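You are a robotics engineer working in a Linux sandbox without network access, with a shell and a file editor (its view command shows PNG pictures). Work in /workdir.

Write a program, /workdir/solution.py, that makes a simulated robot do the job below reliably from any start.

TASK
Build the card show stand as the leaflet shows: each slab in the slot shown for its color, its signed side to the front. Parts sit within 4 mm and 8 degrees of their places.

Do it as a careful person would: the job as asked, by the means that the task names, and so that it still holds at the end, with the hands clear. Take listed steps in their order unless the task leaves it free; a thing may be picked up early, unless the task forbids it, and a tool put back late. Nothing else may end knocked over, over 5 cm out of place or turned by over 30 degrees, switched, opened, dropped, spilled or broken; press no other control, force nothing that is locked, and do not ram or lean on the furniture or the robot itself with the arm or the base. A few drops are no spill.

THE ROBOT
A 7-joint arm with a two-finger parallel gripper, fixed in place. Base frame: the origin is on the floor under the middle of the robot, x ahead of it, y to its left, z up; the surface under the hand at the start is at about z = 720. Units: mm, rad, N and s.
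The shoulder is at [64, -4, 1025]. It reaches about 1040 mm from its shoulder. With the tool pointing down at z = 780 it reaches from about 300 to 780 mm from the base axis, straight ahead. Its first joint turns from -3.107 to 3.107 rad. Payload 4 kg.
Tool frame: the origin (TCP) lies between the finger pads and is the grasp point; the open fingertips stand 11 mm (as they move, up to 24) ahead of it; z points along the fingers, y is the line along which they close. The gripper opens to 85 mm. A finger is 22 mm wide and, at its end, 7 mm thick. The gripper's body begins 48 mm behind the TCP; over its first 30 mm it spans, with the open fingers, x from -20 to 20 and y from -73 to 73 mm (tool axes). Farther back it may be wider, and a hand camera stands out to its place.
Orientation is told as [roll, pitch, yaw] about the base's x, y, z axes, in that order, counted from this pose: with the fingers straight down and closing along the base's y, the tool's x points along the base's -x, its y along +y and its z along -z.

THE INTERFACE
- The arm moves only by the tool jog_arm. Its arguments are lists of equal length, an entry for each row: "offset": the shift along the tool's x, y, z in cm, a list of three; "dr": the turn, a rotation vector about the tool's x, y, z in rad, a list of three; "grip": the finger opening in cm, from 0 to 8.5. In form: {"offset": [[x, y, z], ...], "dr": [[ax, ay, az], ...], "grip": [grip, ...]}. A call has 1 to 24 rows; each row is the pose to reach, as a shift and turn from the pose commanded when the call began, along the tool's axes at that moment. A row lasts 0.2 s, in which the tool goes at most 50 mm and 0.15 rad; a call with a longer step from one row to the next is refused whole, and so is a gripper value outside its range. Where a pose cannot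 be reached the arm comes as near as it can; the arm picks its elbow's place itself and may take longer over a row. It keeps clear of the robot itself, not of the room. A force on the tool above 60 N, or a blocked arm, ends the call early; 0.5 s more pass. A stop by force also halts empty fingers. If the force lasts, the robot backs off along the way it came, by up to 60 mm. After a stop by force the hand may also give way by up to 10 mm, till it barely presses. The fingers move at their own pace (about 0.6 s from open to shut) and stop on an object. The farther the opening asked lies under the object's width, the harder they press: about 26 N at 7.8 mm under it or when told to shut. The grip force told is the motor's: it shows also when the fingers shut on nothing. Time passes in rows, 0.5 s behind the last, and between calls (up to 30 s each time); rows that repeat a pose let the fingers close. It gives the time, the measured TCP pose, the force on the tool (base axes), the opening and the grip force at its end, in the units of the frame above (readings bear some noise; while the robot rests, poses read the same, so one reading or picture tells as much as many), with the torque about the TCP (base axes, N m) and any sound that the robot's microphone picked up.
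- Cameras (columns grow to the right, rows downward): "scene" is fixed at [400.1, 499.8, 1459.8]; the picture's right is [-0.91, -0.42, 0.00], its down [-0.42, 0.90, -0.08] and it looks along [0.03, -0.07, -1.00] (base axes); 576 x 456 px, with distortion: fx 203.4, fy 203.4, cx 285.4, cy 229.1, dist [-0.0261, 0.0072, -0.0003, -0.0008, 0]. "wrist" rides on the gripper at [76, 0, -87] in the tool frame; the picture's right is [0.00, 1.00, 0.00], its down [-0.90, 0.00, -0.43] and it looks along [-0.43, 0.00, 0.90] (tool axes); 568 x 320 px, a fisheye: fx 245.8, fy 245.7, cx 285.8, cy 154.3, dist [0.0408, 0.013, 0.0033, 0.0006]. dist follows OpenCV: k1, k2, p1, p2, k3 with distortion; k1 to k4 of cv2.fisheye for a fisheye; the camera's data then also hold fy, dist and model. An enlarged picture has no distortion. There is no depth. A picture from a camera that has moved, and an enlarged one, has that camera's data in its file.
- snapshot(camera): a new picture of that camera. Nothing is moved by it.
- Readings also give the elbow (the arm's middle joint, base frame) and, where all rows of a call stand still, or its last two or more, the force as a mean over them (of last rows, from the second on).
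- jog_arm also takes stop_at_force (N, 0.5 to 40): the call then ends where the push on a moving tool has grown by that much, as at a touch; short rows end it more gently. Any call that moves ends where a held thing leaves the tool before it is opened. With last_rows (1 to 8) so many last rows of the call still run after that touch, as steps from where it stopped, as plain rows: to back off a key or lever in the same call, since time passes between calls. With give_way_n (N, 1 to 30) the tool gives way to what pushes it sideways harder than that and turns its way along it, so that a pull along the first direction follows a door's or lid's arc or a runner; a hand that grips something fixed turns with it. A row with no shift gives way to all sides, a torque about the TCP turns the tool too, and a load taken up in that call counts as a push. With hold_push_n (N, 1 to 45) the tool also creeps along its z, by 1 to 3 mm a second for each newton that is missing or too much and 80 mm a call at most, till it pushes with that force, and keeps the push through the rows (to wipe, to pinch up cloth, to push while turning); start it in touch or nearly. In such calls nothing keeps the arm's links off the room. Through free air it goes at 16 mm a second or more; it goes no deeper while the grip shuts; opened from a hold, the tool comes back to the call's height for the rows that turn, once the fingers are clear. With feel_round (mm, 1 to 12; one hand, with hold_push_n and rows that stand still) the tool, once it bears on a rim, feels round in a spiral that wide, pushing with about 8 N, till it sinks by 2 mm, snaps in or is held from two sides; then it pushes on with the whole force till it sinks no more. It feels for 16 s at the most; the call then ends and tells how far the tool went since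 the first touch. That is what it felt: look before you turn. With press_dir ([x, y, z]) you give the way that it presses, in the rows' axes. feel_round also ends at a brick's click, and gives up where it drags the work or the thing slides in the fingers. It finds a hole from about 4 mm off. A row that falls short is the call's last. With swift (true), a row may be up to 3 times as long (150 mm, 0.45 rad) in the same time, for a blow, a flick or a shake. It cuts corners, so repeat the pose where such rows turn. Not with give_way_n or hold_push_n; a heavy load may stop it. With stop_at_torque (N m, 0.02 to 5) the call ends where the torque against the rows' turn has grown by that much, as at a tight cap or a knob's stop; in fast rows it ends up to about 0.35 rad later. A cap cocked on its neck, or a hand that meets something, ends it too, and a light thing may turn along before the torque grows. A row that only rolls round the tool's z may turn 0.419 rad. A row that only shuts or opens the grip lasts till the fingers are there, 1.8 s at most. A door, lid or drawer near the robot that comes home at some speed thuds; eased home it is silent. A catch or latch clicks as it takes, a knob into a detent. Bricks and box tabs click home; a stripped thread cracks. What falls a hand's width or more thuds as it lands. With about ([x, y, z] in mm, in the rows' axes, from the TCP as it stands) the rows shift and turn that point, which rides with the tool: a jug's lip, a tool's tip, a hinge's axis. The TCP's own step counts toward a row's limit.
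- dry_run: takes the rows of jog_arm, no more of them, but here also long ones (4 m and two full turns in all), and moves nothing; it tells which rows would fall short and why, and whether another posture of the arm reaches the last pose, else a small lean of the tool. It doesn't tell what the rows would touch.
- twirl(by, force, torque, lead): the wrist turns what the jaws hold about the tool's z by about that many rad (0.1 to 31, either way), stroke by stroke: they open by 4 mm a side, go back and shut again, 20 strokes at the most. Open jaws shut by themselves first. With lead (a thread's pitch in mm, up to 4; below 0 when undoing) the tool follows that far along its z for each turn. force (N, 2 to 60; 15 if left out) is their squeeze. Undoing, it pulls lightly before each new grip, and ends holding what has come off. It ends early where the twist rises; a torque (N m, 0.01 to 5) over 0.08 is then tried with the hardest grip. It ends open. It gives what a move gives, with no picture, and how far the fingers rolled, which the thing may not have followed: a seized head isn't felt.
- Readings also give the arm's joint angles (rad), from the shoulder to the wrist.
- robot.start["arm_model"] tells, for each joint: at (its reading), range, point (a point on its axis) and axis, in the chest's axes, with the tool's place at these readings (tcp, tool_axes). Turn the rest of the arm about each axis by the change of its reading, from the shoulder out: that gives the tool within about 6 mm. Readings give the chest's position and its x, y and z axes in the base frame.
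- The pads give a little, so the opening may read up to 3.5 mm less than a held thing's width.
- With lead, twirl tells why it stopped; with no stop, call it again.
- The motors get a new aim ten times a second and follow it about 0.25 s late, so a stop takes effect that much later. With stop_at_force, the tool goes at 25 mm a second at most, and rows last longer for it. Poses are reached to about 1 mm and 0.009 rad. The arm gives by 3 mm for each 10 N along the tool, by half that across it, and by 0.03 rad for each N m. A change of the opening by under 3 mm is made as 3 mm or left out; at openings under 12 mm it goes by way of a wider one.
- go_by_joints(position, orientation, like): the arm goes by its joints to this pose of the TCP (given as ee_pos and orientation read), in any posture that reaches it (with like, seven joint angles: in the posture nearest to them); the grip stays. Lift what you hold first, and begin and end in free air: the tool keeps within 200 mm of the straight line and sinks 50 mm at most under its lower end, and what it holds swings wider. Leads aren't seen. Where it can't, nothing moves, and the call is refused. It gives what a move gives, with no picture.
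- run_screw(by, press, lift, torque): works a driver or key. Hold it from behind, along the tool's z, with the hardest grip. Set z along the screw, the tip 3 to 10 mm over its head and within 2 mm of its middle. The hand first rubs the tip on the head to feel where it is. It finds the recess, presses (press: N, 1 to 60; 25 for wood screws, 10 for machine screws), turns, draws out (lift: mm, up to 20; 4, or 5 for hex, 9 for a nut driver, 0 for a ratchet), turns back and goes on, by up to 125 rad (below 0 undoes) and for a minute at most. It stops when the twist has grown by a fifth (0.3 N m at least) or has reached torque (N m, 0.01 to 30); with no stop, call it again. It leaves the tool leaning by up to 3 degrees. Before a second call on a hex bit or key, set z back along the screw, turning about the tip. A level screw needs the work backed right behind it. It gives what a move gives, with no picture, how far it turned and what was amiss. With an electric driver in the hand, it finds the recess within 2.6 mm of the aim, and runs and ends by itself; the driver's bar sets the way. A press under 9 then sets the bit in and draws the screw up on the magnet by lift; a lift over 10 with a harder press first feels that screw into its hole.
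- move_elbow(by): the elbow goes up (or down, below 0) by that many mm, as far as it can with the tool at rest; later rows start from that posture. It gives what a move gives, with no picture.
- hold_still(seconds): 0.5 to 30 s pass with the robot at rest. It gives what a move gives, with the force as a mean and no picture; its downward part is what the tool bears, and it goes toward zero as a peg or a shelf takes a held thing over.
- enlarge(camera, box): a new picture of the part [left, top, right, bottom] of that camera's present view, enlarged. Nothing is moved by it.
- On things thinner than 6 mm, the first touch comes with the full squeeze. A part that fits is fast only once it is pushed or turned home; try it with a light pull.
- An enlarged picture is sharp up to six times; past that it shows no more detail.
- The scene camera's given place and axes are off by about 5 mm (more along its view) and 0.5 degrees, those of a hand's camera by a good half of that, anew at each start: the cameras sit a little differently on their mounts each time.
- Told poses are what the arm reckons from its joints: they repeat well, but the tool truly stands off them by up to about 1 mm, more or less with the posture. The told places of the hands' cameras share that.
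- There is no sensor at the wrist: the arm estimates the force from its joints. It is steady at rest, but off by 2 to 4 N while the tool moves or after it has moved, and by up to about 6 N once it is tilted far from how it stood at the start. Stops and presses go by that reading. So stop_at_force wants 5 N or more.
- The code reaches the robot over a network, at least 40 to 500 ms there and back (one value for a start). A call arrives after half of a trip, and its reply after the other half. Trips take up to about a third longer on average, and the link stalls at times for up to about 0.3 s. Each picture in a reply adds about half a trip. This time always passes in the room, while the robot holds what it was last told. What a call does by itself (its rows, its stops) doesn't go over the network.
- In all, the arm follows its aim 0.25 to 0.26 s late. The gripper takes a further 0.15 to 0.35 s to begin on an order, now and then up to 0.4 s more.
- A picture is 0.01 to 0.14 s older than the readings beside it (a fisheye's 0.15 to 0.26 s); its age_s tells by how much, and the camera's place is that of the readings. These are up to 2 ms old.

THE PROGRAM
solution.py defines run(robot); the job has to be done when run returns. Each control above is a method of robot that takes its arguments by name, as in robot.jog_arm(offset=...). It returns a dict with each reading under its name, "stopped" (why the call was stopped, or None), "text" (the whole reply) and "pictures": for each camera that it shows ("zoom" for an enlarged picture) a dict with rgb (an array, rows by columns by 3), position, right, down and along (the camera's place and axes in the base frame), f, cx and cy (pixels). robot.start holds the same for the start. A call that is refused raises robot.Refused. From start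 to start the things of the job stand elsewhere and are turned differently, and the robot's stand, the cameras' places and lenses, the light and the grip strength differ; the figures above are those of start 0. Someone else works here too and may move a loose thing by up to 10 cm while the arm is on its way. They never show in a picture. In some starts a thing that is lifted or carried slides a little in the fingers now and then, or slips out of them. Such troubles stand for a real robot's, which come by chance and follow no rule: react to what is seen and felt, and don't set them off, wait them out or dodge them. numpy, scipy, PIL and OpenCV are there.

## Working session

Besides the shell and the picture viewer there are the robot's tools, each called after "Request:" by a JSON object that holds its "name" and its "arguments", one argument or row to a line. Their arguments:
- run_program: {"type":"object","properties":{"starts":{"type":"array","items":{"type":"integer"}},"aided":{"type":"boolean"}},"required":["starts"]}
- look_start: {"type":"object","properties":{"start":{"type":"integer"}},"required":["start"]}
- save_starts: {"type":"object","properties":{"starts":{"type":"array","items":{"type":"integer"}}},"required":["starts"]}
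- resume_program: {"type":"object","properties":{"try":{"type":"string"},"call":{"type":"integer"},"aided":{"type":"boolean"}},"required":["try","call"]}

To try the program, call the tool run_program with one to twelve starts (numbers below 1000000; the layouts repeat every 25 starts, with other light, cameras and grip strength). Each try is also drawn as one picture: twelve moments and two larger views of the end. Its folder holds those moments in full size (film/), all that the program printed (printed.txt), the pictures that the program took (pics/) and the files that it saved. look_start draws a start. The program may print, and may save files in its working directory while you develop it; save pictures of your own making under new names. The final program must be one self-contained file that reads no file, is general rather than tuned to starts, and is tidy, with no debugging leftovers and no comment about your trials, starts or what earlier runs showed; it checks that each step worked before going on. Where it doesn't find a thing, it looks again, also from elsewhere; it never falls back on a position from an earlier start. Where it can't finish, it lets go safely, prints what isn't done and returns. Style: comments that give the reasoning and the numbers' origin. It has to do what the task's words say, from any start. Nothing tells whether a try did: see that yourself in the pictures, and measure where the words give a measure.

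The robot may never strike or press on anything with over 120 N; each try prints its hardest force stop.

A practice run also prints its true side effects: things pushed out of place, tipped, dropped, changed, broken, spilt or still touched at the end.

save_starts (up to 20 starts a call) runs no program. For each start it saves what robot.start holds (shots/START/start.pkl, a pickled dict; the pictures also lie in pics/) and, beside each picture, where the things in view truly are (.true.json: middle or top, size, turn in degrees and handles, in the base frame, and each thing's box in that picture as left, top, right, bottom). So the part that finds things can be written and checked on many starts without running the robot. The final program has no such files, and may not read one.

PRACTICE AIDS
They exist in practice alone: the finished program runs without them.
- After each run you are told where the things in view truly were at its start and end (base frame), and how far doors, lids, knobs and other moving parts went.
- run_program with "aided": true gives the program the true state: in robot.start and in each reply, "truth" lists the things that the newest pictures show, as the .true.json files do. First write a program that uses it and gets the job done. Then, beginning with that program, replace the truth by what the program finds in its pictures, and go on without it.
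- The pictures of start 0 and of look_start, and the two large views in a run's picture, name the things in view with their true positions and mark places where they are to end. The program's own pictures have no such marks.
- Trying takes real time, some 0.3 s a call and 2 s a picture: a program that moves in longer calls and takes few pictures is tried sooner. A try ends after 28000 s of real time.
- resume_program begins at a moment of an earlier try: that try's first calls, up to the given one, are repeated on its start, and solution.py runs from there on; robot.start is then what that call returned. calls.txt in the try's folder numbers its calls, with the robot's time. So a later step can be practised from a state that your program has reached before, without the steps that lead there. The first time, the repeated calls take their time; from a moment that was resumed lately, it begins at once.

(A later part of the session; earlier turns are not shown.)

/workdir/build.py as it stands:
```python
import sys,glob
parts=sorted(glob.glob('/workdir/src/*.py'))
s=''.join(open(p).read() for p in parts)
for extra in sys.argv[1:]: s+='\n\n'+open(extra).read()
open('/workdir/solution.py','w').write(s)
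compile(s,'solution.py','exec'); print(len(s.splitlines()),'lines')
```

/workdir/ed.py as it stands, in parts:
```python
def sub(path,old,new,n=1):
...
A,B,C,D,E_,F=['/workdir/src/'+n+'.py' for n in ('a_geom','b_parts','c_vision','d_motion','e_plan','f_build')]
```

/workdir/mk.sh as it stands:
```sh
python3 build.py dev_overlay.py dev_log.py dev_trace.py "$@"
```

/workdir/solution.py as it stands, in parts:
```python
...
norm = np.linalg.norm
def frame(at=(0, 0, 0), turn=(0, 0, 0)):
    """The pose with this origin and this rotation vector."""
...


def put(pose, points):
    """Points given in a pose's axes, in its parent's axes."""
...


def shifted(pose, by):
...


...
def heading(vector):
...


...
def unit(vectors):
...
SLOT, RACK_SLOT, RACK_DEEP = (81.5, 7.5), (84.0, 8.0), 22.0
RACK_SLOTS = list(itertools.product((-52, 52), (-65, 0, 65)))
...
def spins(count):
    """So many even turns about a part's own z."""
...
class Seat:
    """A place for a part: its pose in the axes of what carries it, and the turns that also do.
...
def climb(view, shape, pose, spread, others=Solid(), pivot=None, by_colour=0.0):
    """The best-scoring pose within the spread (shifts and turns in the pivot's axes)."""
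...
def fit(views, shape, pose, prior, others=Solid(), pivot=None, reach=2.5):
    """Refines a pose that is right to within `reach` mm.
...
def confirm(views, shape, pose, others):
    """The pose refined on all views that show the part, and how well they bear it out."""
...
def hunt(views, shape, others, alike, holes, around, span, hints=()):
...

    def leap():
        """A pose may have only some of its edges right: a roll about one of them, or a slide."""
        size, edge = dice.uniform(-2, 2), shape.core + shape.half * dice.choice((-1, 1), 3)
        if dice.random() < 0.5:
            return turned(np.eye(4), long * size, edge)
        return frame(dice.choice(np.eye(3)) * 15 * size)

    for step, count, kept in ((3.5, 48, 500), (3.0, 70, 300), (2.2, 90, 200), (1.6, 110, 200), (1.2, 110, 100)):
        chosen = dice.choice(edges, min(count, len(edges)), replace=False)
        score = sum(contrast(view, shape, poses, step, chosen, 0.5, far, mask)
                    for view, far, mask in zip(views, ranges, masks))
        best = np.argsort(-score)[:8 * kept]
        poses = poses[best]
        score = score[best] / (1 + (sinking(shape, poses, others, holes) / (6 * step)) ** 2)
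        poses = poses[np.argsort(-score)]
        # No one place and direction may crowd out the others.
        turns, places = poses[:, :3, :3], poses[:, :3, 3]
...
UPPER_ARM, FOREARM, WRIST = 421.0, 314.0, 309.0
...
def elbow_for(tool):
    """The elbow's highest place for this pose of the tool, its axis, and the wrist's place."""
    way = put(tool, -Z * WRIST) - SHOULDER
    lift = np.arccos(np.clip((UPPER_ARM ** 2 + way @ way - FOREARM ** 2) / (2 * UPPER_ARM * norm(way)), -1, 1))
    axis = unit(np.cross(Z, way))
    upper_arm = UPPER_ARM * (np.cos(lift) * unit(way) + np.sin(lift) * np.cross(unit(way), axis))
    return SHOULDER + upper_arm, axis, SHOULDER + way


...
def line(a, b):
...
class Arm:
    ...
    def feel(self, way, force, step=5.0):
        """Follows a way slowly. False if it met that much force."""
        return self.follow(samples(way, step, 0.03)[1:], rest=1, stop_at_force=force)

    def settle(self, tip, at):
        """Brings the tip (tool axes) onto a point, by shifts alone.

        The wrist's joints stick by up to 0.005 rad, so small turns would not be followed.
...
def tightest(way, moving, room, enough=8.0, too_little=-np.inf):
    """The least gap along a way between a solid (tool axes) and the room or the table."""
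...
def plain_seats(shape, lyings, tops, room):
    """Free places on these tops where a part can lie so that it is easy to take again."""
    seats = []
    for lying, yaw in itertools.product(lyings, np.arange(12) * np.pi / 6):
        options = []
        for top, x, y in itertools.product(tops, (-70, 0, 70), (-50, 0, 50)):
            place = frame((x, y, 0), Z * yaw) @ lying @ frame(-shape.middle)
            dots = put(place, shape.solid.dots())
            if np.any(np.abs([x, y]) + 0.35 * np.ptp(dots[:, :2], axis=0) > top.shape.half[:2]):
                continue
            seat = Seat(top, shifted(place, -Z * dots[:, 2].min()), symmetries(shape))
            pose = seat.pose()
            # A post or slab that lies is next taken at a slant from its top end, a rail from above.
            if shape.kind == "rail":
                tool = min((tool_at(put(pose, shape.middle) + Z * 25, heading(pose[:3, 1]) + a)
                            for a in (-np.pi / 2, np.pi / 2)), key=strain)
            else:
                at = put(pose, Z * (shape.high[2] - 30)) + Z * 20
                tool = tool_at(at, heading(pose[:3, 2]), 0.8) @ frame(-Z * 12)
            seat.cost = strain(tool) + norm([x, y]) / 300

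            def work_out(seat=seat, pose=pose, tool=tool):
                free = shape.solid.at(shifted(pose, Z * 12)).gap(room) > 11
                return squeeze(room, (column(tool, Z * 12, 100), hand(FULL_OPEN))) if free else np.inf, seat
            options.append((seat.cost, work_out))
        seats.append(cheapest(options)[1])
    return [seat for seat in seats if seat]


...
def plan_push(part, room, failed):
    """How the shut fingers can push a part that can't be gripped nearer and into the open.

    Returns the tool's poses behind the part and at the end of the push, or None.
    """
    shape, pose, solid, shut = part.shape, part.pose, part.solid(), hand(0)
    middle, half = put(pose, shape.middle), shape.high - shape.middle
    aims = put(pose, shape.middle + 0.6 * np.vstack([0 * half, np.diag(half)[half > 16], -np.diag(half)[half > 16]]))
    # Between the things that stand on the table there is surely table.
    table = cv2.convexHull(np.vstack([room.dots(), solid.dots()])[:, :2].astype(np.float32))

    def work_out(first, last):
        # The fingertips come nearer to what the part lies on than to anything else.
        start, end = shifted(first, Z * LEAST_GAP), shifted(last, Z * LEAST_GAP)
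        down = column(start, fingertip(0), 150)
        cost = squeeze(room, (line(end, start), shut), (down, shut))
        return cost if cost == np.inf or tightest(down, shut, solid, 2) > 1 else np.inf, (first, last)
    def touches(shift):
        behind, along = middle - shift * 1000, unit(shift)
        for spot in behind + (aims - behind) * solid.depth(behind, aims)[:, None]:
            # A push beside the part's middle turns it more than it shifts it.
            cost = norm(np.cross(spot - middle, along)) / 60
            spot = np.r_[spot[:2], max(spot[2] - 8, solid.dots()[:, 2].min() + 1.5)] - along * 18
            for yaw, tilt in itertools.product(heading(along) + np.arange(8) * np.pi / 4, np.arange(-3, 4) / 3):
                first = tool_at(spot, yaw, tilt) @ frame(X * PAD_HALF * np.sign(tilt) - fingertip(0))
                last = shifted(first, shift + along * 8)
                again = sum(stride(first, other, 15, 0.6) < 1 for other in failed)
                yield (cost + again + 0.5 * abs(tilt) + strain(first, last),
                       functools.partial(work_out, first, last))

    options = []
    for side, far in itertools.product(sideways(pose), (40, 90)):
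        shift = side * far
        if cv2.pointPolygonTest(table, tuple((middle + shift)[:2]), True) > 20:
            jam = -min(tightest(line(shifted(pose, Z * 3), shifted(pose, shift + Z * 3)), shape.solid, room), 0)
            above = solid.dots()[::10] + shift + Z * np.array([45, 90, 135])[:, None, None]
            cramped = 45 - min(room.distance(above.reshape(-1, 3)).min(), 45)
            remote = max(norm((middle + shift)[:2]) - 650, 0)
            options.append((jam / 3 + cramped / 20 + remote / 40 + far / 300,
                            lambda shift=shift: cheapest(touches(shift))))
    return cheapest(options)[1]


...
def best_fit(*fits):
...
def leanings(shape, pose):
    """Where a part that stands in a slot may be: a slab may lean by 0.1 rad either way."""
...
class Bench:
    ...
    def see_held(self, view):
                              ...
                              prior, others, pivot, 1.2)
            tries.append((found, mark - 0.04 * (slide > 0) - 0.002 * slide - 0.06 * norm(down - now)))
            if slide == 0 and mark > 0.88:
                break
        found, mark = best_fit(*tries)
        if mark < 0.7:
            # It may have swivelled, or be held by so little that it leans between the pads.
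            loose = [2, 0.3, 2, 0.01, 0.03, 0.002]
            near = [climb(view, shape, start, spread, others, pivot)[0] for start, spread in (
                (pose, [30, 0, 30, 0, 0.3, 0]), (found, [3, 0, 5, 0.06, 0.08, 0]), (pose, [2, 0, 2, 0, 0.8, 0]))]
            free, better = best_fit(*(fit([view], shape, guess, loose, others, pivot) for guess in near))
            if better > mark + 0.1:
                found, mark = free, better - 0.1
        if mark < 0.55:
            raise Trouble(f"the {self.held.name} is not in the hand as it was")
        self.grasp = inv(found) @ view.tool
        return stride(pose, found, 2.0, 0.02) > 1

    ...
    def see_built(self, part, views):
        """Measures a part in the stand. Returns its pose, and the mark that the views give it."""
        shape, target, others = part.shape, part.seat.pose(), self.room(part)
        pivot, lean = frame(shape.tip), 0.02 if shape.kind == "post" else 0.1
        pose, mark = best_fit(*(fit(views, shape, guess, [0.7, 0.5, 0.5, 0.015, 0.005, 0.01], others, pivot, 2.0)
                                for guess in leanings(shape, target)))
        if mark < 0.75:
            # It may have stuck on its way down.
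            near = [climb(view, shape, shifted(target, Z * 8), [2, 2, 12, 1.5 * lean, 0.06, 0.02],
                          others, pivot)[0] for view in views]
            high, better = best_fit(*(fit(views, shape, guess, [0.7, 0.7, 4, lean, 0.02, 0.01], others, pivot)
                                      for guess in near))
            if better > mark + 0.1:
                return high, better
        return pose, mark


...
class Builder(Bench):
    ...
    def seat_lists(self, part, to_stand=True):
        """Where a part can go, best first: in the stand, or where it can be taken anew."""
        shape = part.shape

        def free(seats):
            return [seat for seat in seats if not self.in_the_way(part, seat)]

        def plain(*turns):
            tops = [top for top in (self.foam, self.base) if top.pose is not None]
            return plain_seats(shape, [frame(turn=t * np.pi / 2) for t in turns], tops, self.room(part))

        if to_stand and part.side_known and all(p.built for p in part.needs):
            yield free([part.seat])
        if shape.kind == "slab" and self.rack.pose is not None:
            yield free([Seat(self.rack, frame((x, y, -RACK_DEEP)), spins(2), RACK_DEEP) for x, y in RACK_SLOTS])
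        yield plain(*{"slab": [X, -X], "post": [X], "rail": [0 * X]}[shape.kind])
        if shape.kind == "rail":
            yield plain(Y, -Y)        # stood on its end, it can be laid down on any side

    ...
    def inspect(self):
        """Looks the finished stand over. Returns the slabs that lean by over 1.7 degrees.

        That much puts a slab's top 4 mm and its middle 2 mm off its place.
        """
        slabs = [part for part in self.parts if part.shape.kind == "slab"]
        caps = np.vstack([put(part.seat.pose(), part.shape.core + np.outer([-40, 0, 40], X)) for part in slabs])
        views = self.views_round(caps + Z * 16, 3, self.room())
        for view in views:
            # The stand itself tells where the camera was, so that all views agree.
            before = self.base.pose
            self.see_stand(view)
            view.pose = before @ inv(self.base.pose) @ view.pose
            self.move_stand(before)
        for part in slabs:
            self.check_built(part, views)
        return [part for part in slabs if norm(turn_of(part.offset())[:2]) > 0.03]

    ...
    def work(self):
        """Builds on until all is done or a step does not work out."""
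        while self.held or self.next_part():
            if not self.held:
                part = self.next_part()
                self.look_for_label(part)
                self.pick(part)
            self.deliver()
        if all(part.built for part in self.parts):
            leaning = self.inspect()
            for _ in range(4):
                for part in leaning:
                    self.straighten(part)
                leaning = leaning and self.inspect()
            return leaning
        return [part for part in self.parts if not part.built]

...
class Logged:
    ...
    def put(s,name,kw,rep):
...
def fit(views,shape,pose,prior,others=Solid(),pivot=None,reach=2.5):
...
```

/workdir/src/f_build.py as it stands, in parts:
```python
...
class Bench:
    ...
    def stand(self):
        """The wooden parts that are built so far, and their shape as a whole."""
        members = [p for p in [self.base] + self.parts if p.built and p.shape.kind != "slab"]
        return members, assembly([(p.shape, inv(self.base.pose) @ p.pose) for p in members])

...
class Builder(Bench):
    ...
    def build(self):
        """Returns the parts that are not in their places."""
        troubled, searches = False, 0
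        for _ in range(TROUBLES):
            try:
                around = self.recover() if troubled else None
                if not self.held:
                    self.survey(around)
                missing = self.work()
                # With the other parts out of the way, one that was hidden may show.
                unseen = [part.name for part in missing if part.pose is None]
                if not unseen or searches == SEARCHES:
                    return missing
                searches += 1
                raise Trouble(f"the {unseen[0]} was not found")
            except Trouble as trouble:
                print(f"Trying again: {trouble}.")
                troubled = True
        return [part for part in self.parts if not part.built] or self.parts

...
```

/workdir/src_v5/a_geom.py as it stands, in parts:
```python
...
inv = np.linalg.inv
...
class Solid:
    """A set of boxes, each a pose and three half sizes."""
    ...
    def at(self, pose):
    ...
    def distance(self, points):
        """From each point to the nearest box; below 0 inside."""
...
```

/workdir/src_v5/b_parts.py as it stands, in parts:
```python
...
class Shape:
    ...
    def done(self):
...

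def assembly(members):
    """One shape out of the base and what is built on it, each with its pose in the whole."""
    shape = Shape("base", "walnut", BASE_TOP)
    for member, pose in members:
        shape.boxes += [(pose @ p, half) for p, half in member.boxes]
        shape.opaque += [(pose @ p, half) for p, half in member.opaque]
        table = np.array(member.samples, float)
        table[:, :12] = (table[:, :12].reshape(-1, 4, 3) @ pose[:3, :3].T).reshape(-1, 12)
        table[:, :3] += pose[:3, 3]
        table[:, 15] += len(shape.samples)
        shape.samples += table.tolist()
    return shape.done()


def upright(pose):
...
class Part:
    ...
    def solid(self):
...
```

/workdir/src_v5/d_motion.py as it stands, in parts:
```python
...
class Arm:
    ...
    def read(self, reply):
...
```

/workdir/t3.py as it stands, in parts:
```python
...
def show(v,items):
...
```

View /workdir/pics/insp_111_488_0.png

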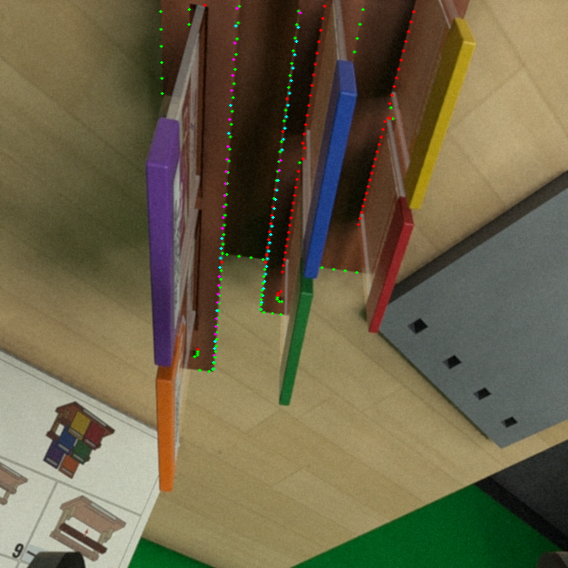

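```bash
cd /workdir; cp -r src src_v6; cat ed.py; python3 - <<'EOF'
exec(open('ed.py').read())
sub(B,'''def assembly(members):
    """One shape out of the base and what is built on it, each with its pose in the whole."""
''','''def assembly(members, slabs):
    """One shape out of the base and what is built on it, each with its pose in the whole.

    slabs: the solid of those that stand in it. The rim of a filled slot does not show.
    """
''')
sub(B,'''        shape.samples += table.tolist()
    return shape.done()''','''        shape.samples += table.tolist()
    table = np.array(shape.samples)
    shape.samples = table[(table[:, 13] == 0) | (slabs.distance(table[:, :3]) > 2.5)]
    return shape.done()''')
sub(F,'''        members = [p for p in [self.base] + self.parts if p.built and p.shape.kind != "slab"]
        return members, assembly([(p.shape, inv(self.base.pose) @ p.pose) for p in members])''',
'''        built, home = [p for p in [self.base] + self.parts if p.built], inv(self.base.pose)
        members = [p for p in built if p.shape.kind != "slab"]
        slabs = sum((p.solid() for p in built if p not in members), Solid())
        return members, assembly([(p.shape, home @ p.pose) for p in members], slabs.at(home))''')
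EOF
python3 t50.py
```

```text
def sub(path,old,new,n=1):
    s=open(path).read(); assert s.count(old)>=1,(path,old)
    if n==1: assert s.count(old)==1,(path,old,s.count(old))
    open(path,'w').write(s.replace(old,new))
def cut(path,start,end,new=''):
    s=open(path).read(); i=s.index(start); j=s.index(end,i) if end else len(s)
    open(path,'w').write(s[:i]+new+s[j:])
A,B,C,D,E_,F=['/workdir/src/'+n+'.py' for n in ('a_geom','b_parts','c_vision','d_motion','e_plan','f_build')]
026_start100/state_486_inspect.pkl ['0.92 n427 [-0.4  0.4 -0.4]', '0.93 n275 [-1.5  0.4 -0.6]', '0.88 n432 [-1.  -0.1 -0.5]']
026_start100/state_509_inspect.pkl ['0.85 n441 [-0.6  0.5 -0.1]', '0.94 n282 [-0.8 -0.  -0.4]', '0.86 n432 [-0.5 -0.4 -0.6]']
026_start101/state_460_inspect.pkl ['0.78 n177 [ 0.1  0.4 -0.3]', '0.96 n387 [-0.   0.3 -0.6]', '0.95 n256 [-0.2  0.2 -0.6]']
026_start101/state_479_inspect.pkl ['0.85 n134 [ 0.2  0.7 -0.4]', '0.95 n380 [ 0.   0.1 -0.5]', '0.94 n255 [ 0.4  0.8 -0.7]']
026_start102/state_463_inspect.pkl ['0.84 n250 [-0.1 -1.3 -0.2]', '0.91 n473 [-0.5 -0.5 -0.3]', '0.90 n224 [-0.5 -1.1  0.1]']
026_start103/state_495_inspect.pkl ['0.91 n256 [-0.6  0.5 -0.2]', '0.96 n380 [ 0.1  0.4 -0.4]', '0.86 n350 [ 0.7  0.2 -0.2]']
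026_start104/state_456_inspect.pkl ['0.93 n313 [-0.1  0.2  0.2]', '0.86 n374 [-0.2  0.  -0.1]', '0.90 n244 [-0.2 -0.5 -0.2]']
026_start105/state_480_inspect.pkl ['0.90 n308 [ 0.1 -0.3 -0.1]', '0.92 n378 [-0.4 -0.2  0. ]', '0.87 n194 [-0.  -0.5 -0. ]']
026_start106/state_445_inspect.pkl ['0.93 n219 [-0.9 -0.2 -0.7]', '0.95 n390 [ 0.1 -0.4 -0.3]', '0.95 n219 [-0.  -0.4 -0.2]']
026_start107/state_475_inspect.pkl ['0.90 n381 [-0.7 -0.3 -0.1]', '0.91 n396 [ 0.3  0.2 -0.5]', '0.91 n398 [-0.1  0.5 -0.3]']
026_start107/state_496_inspect.pkl ['0.88 n378 [ 0.3 -0.3 -0.1]', '0.90 n395 [ 0.1 -0.3 -0.4]', '0.90 n396 [-0.2  0.5 -0.3]']
026_start108/state_470_inspect.pkl ['0.85 n240 [-0.2  0.7 -0.7]', '0.89 n382 [ 0.8  0.7 -0.9]', '0.81 n412 [-0.2  0.6 -1.1]']
026_start109/state_481_inspect.pkl ['0.92 n405 [ 0.5  0.1 -1.1]', '0.95 n361 [-0.   0.1 -0.7]', '0.90 n374 [-0.1 -0.4 -0.2]']
026_start110/state_508_inspect.pkl ['0.85 n366 [ 0.1  0.4 -0.7]', '0.96 n399 [-0.2  0.9 -0.3]', '0.87 n388 [-1.1  0.7 -0.2]']
026_start111/state_488_inspect.pkl ['0.86 n171 [ 0.4  0.7 -0.2]', '0.82 n387 [ 0.5  0.3 -1. ]', '0.86 n305 [ 0.2  0.3 -1.1]']
026_start111/state_521_inspect.pkl ['0.92 n172 [ 0.   0.4 -0. ]', '0.85 n385 [ 0.4  0.7 -0.6]', '0.83 n305 [ 0.6  0.3 -0.7]']
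```

View /workdir/runs/026_start101/film.png

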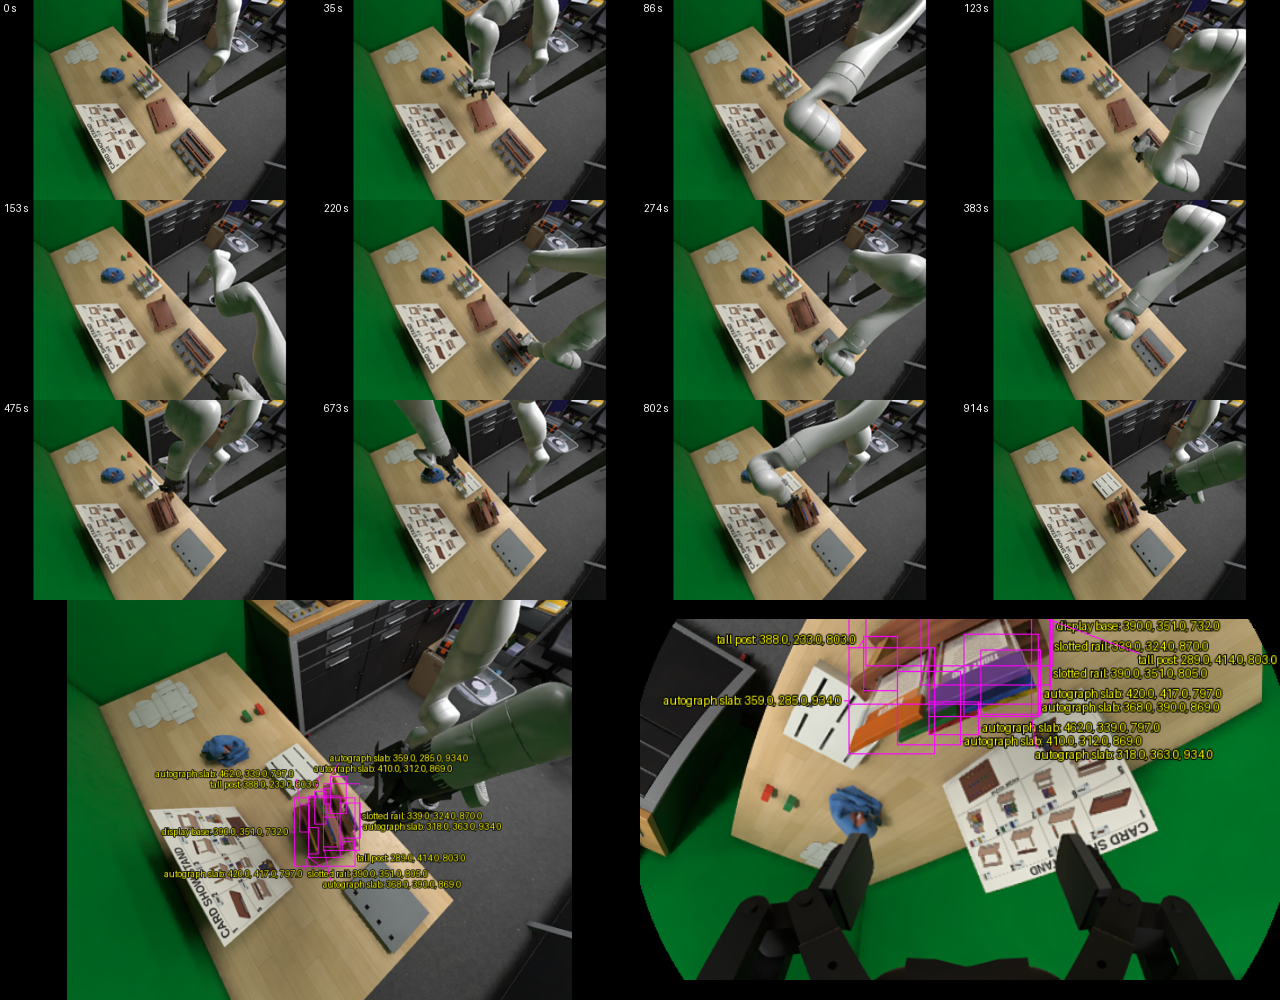

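```bash
cd /workdir; python3 build.py; python3 -m pyflakes solution.py 2>&1 | head; python3 - <<'EOF'
import re,ast,collections
s=open('/workdir/solution.py').read()
t=ast.parse(s)
names=collections.Counter(re.findall(r'[A-Za-z_]\w*',s))
defs=[]
for n in ast.walk(t):
    if isinstance(n,(ast.FunctionDef,ast.ClassDef)): defs.append(n.name)
    if isinstance(n,ast.Name) and isinstance(n.ctx,ast.Store): defs.append(n.id)
    if isinstance(n,ast.Attribute) and isinstance(n.ctx,ast.Store): defs.append(n.attr)
    if isinstance(n,ast.arg): defs.append(n.arg)
    if isinstance(n,ast.alias): defs.append(n.asname or n.name)
print('once:',sorted({d for d in defs if names[d]==1}))
# per function unused locals / args
for f in ast.walk(t):
    if isinstance(f,ast.FunctionDef):
        loads={n.id for n in ast.walk(f) if isinstance(n,ast.Name) and isinstance(n.ctx,ast.Load)}
        st={n.id for n in ast.walk(f) if isinstance(n,ast.Name) and isinstance(n.ctx,ast.Store)}|{a.arg for a in f.args.args}
        u=st-loads-{'_','self'}
        if u: print(f.name,u)
L=s.splitlines()
print(collections.Counter(min(len(l)//5*5,125) for l in L if len(l)>=100))
for i,l in enumerate(L):
    if len(l)>110: print(i+1,len(l),l.strip()[:70])
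EOF
sed -n 280,312p src/c_vision.py
```

```text
2428 lines
python3.13: No module named pyflakes
once: ['__add__', 'run']
Counter({100: 44, 105: 21, 110: 13, 115: 1})
959 112 for step, count, kept in ((3.5, 48, 500), (3.0, 70, 300), (2.2, 90, 20
1054 111 lift = np.arccos(np.clip((UPPER_ARM ** 2 + way @ way - FOREARM ** 2) /
1645 117 aims = put(pose, shape.middle + 0.6 * np.vstack([0 * half, np.diag(hal
1662 112 for yaw, tilt in itertools.product(heading(along) + np.arange(8) * np.
1673 112 jam = -min(tightest(line(shifted(pose, Z * 3), shifted(pose, shift + Z
2038 113 (pose, [30, 0, 30, 0, 0.3, 0]), (found, [3, 0, 5, 0.06, 0.08, 0]), (po
2068 113 pose, mark = best_fit(*(fit(views, shape, guess, [0.7, 0.5, 0.5, 0.015
2116 112 yield free([Seat(self.rack, frame((x, y, -RACK_DEEP)), spins(2), RACK_
2307 113 for yaw, tilt, roll in itertools.product((0, np.pi), np.arange(-3, 4) 
2330 112 caps = np.vstack([put(part.seat.pose(), part.shape.core + np.outer([-4

    misses gives the misses of the sightings `seen`; those well over the tolerance (mm)
    are taken for other edges and count less and less.
    """
    weights = np.concatenate([s.weights() for s in seen])
    share = np.concatenate([s.share for s in seen])
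    grain = np.concatenate([s.grain for s in seen])
    values, free = start.copy(), np.flatnonzero(prior > 0)
    for ease in (1.0, 0.7, 0.5, 0.4):
        now = misses(values)
        slopes = np.zeros((len(now), len(free)))
        for column, k in enumerate(free):
            nudged = values.copy()
            nudged[k] += prior[k] * 1e-3
            slopes[:, column] = (misses(nudged) - now) / 1e-3
        trust = share * weights ** 2 / (1 + (now / np.maximum(tolerance * ease, grain)) ** 2) ** 2
        normal = slopes.T @ (slopes * trust[:, None]) + np.eye(len(free))
        pull = slopes.T @ (now * trust) + values[free] / prior[free]
        values[free] -= np.linalg.solve(normal, pull) * prior[free]
    return values


def fit(views, shape, pose, prior, others=Solid(), pivot=None, reach=2.5):
    """Refines a pose that is right to within `reach` mm.

    prior: how far it may be out (shifts and turns in the pivot's axes; 0 is fixed).
    Returns the pose and its mark: the share of its edges that the pictures confirm.
    """
    pivot = level(pose, shape.middle) if pivot is None else pivot
    prior, values = np.array(prior, float), np.zeros(6)

    def moved(step):
        return scatter(pose, pivot, step[None])[0]
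```

```bash
cd /workdir; python3 - <<'EOF'
exec(open('ed.py').read())
sub(C,'''    for step, count, kept in ((3.5, 48, 500), (3.0, 70, 300), (2.2, 90, 200), (1.6, 110, 200), (1.2, 110, 100)):
''','''    # Each round: its step in mm, the edge samples that it scores and the poses that it keeps.
    rounds = ((3.5, 48, 500), (3.0, 70, 300), (2.2, 90, 200), (1.6, 110, 200), (1.2, 110, 100))
    for step, count, kept in rounds:
''')
sub(C,'''    Returns the pose and its mark: the share of its edges that the pictures confirm.
''','''    Returns the pose and its mark: the share of its edges that the pictures confirm. Shadow
    and glare cost a right pose about a quarter, and chance gives a wrong one about a third,
    so the limits that are set on marks lie between 0.45 and 0.75.
''')
sub(D,'''    lift = np.arccos(np.clip((UPPER_ARM ** 2 + way @ way - FOREARM ** 2) / (2 * UPPER_ARM * norm(way)), -1, 1))
    axis = unit(np.cross(Z, way))
''','''    cosine = (UPPER_ARM ** 2 + way @ way - FOREARM ** 2) / (2 * UPPER_ARM * norm(way))
    lift, axis = np.arccos(np.clip(cosine, -1, 1)), unit(np.cross(Z, way))
''')
sub(D,'''        """Follows a way slowly. False if it met that much force."""
''','''        """Follows a way slowly. False if it met that much force.

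        The reading is off by up to 6 N. So 7 N is the lightest touch that can be felt,
        10 to 12 N guard a move that should touch nothing, 18 to 25 N one that may rub.
        """
''')
sub(E_,'''    aims = put(pose, shape.middle + 0.6 * np.vstack([0 * half, np.diag(half)[half > 16], -np.diag(half)[half > 16]]))
''','''    lengthwise = 0.6 * np.diag(half)[half > 16]
    aims = put(pose, shape.middle + np.vstack([0 * half, lengthwise, -lengthwise]))
''')
sub(E_,'''            for yaw, tilt in itertools.product(heading(along) + np.arange(8) * np.pi / 4, np.arange(-3, 4) / 3):
''','''            yaws = heading(along) + np.arange(8) * np.pi / 4
            for yaw, tilt in itertools.product(yaws, np.arange(-3, 4) / 3):
''')
sub(E_,'''            jam = -min(tightest(line(shifted(pose, Z * 3), shifted(pose, shift + Z * 3)), shape.solid, room), 0)
''','''            slide = line(shifted(pose, Z * 3), shifted(pose, shift + Z * 3))
            jam = -min(tightest(slide, shape.solid, room), 0)
''')
sub(F,'''            near = [climb(view, shape, start, spread, others, pivot)[0] for start, spread in (
                (pose, [30, 0, 30, 0, 0.3, 0]), (found, [3, 0, 5, 0.06, 0.08, 0]), (pose, [2, 0, 2, 0, 0.8, 0]))]
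''','''            searches = ((pose, [30, 0, 30, 0, 0.3, 0]), (found, [3, 0, 5, 0.06, 0.08, 0]),
                        (pose, [2, 0, 2, 0, 0.8, 0]))
            near = [climb(view, shape, start, spread, others, pivot)[0] for start, spread in searches]
''')
sub(F,'''        pose, mark = best_fit(*(fit(views, shape, guess, [0.7, 0.5, 0.5, 0.015, 0.005, 0.01], others, pivot, 2.0)
                                for guess in leanings(shape, target)))
''','''        seated = [0.7, 0.5, 0.5, 0.015, 0.005, 0.01]      # about the play of a joint
        pose, mark = best_fit(*(fit(views, shape, guess, seated, others, pivot, 2.0)
                                for guess in leanings(shape, target)))
''')
sub(F,'''            yield free([Seat(self.rack, frame((x, y, -RACK_DEEP)), spins(2), RACK_DEEP) for x, y in RACK_SLOTS])
''','''            yield free([Seat(self.rack, frame((x, y, -RACK_DEEP)), spins(2), RACK_DEEP)
                        for x, y in RACK_SLOTS])
''')
sub(F,'''        options = []
        for yaw, tilt, roll in itertools.product((0, np.pi), np.arange(-3, 4) / 5, (0, 0.09, -0.09, 0.17, 0.25)):
''','''        options, rolls = [], (0, 0.09, -0.09, 0.17, 0.25)
        for yaw, tilt, roll in itertools.product((0, np.pi), np.arange(-3, 4) / 5, rolls):
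''')
sub(F,'''        caps = np.vstack([put(part.seat.pose(), part.shape.core + np.outer([-40, 0, 40], X)) for part in slabs])
''','''        caps = np.vstack([put(part.seat.pose(), part.shape.core + np.outer([-40, 0, 40], X))
                          for part in slabs])
''')
sub(F,'''        """Builds on until all is done or a step does not work out."""
''','''        """Builds on until all is done or a step does not work out. Returns what is not in place."""
''')
EOF
python3 build.py; awk 'length>110' solution.py; grep -n -i -E "trial|start [0-9]|runs?\b|earlier|debug|todo" solution.py
```

```text
2443 lines
228:# The kit. Sizes were measured with the hand camera. In every part x runs along
1230:            reply = self.call("dry_run", **self.rows(poses[::-(1 + len(poses) // 24)][::-1]))
1236:        """Runs through the poses and rests at the last. False if the call was cut short."""
2433:def run(robot):
```

```bash
cd /workdir; python3 - <<'EOF'
exec(open('ed.py').read())
sub(F,'''            except Trouble as trouble:
                print(f"Trying again: {trouble}.")
''','''            except (Trouble, ValueError) as trouble:
                # ValueError is what numpy makes of a picture that leaves a fit without data.
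                print(f"Trying again: {trouble}.")
''')
EOF
sh mk.sh dev_drop.py
```

```text
2628 lines
```

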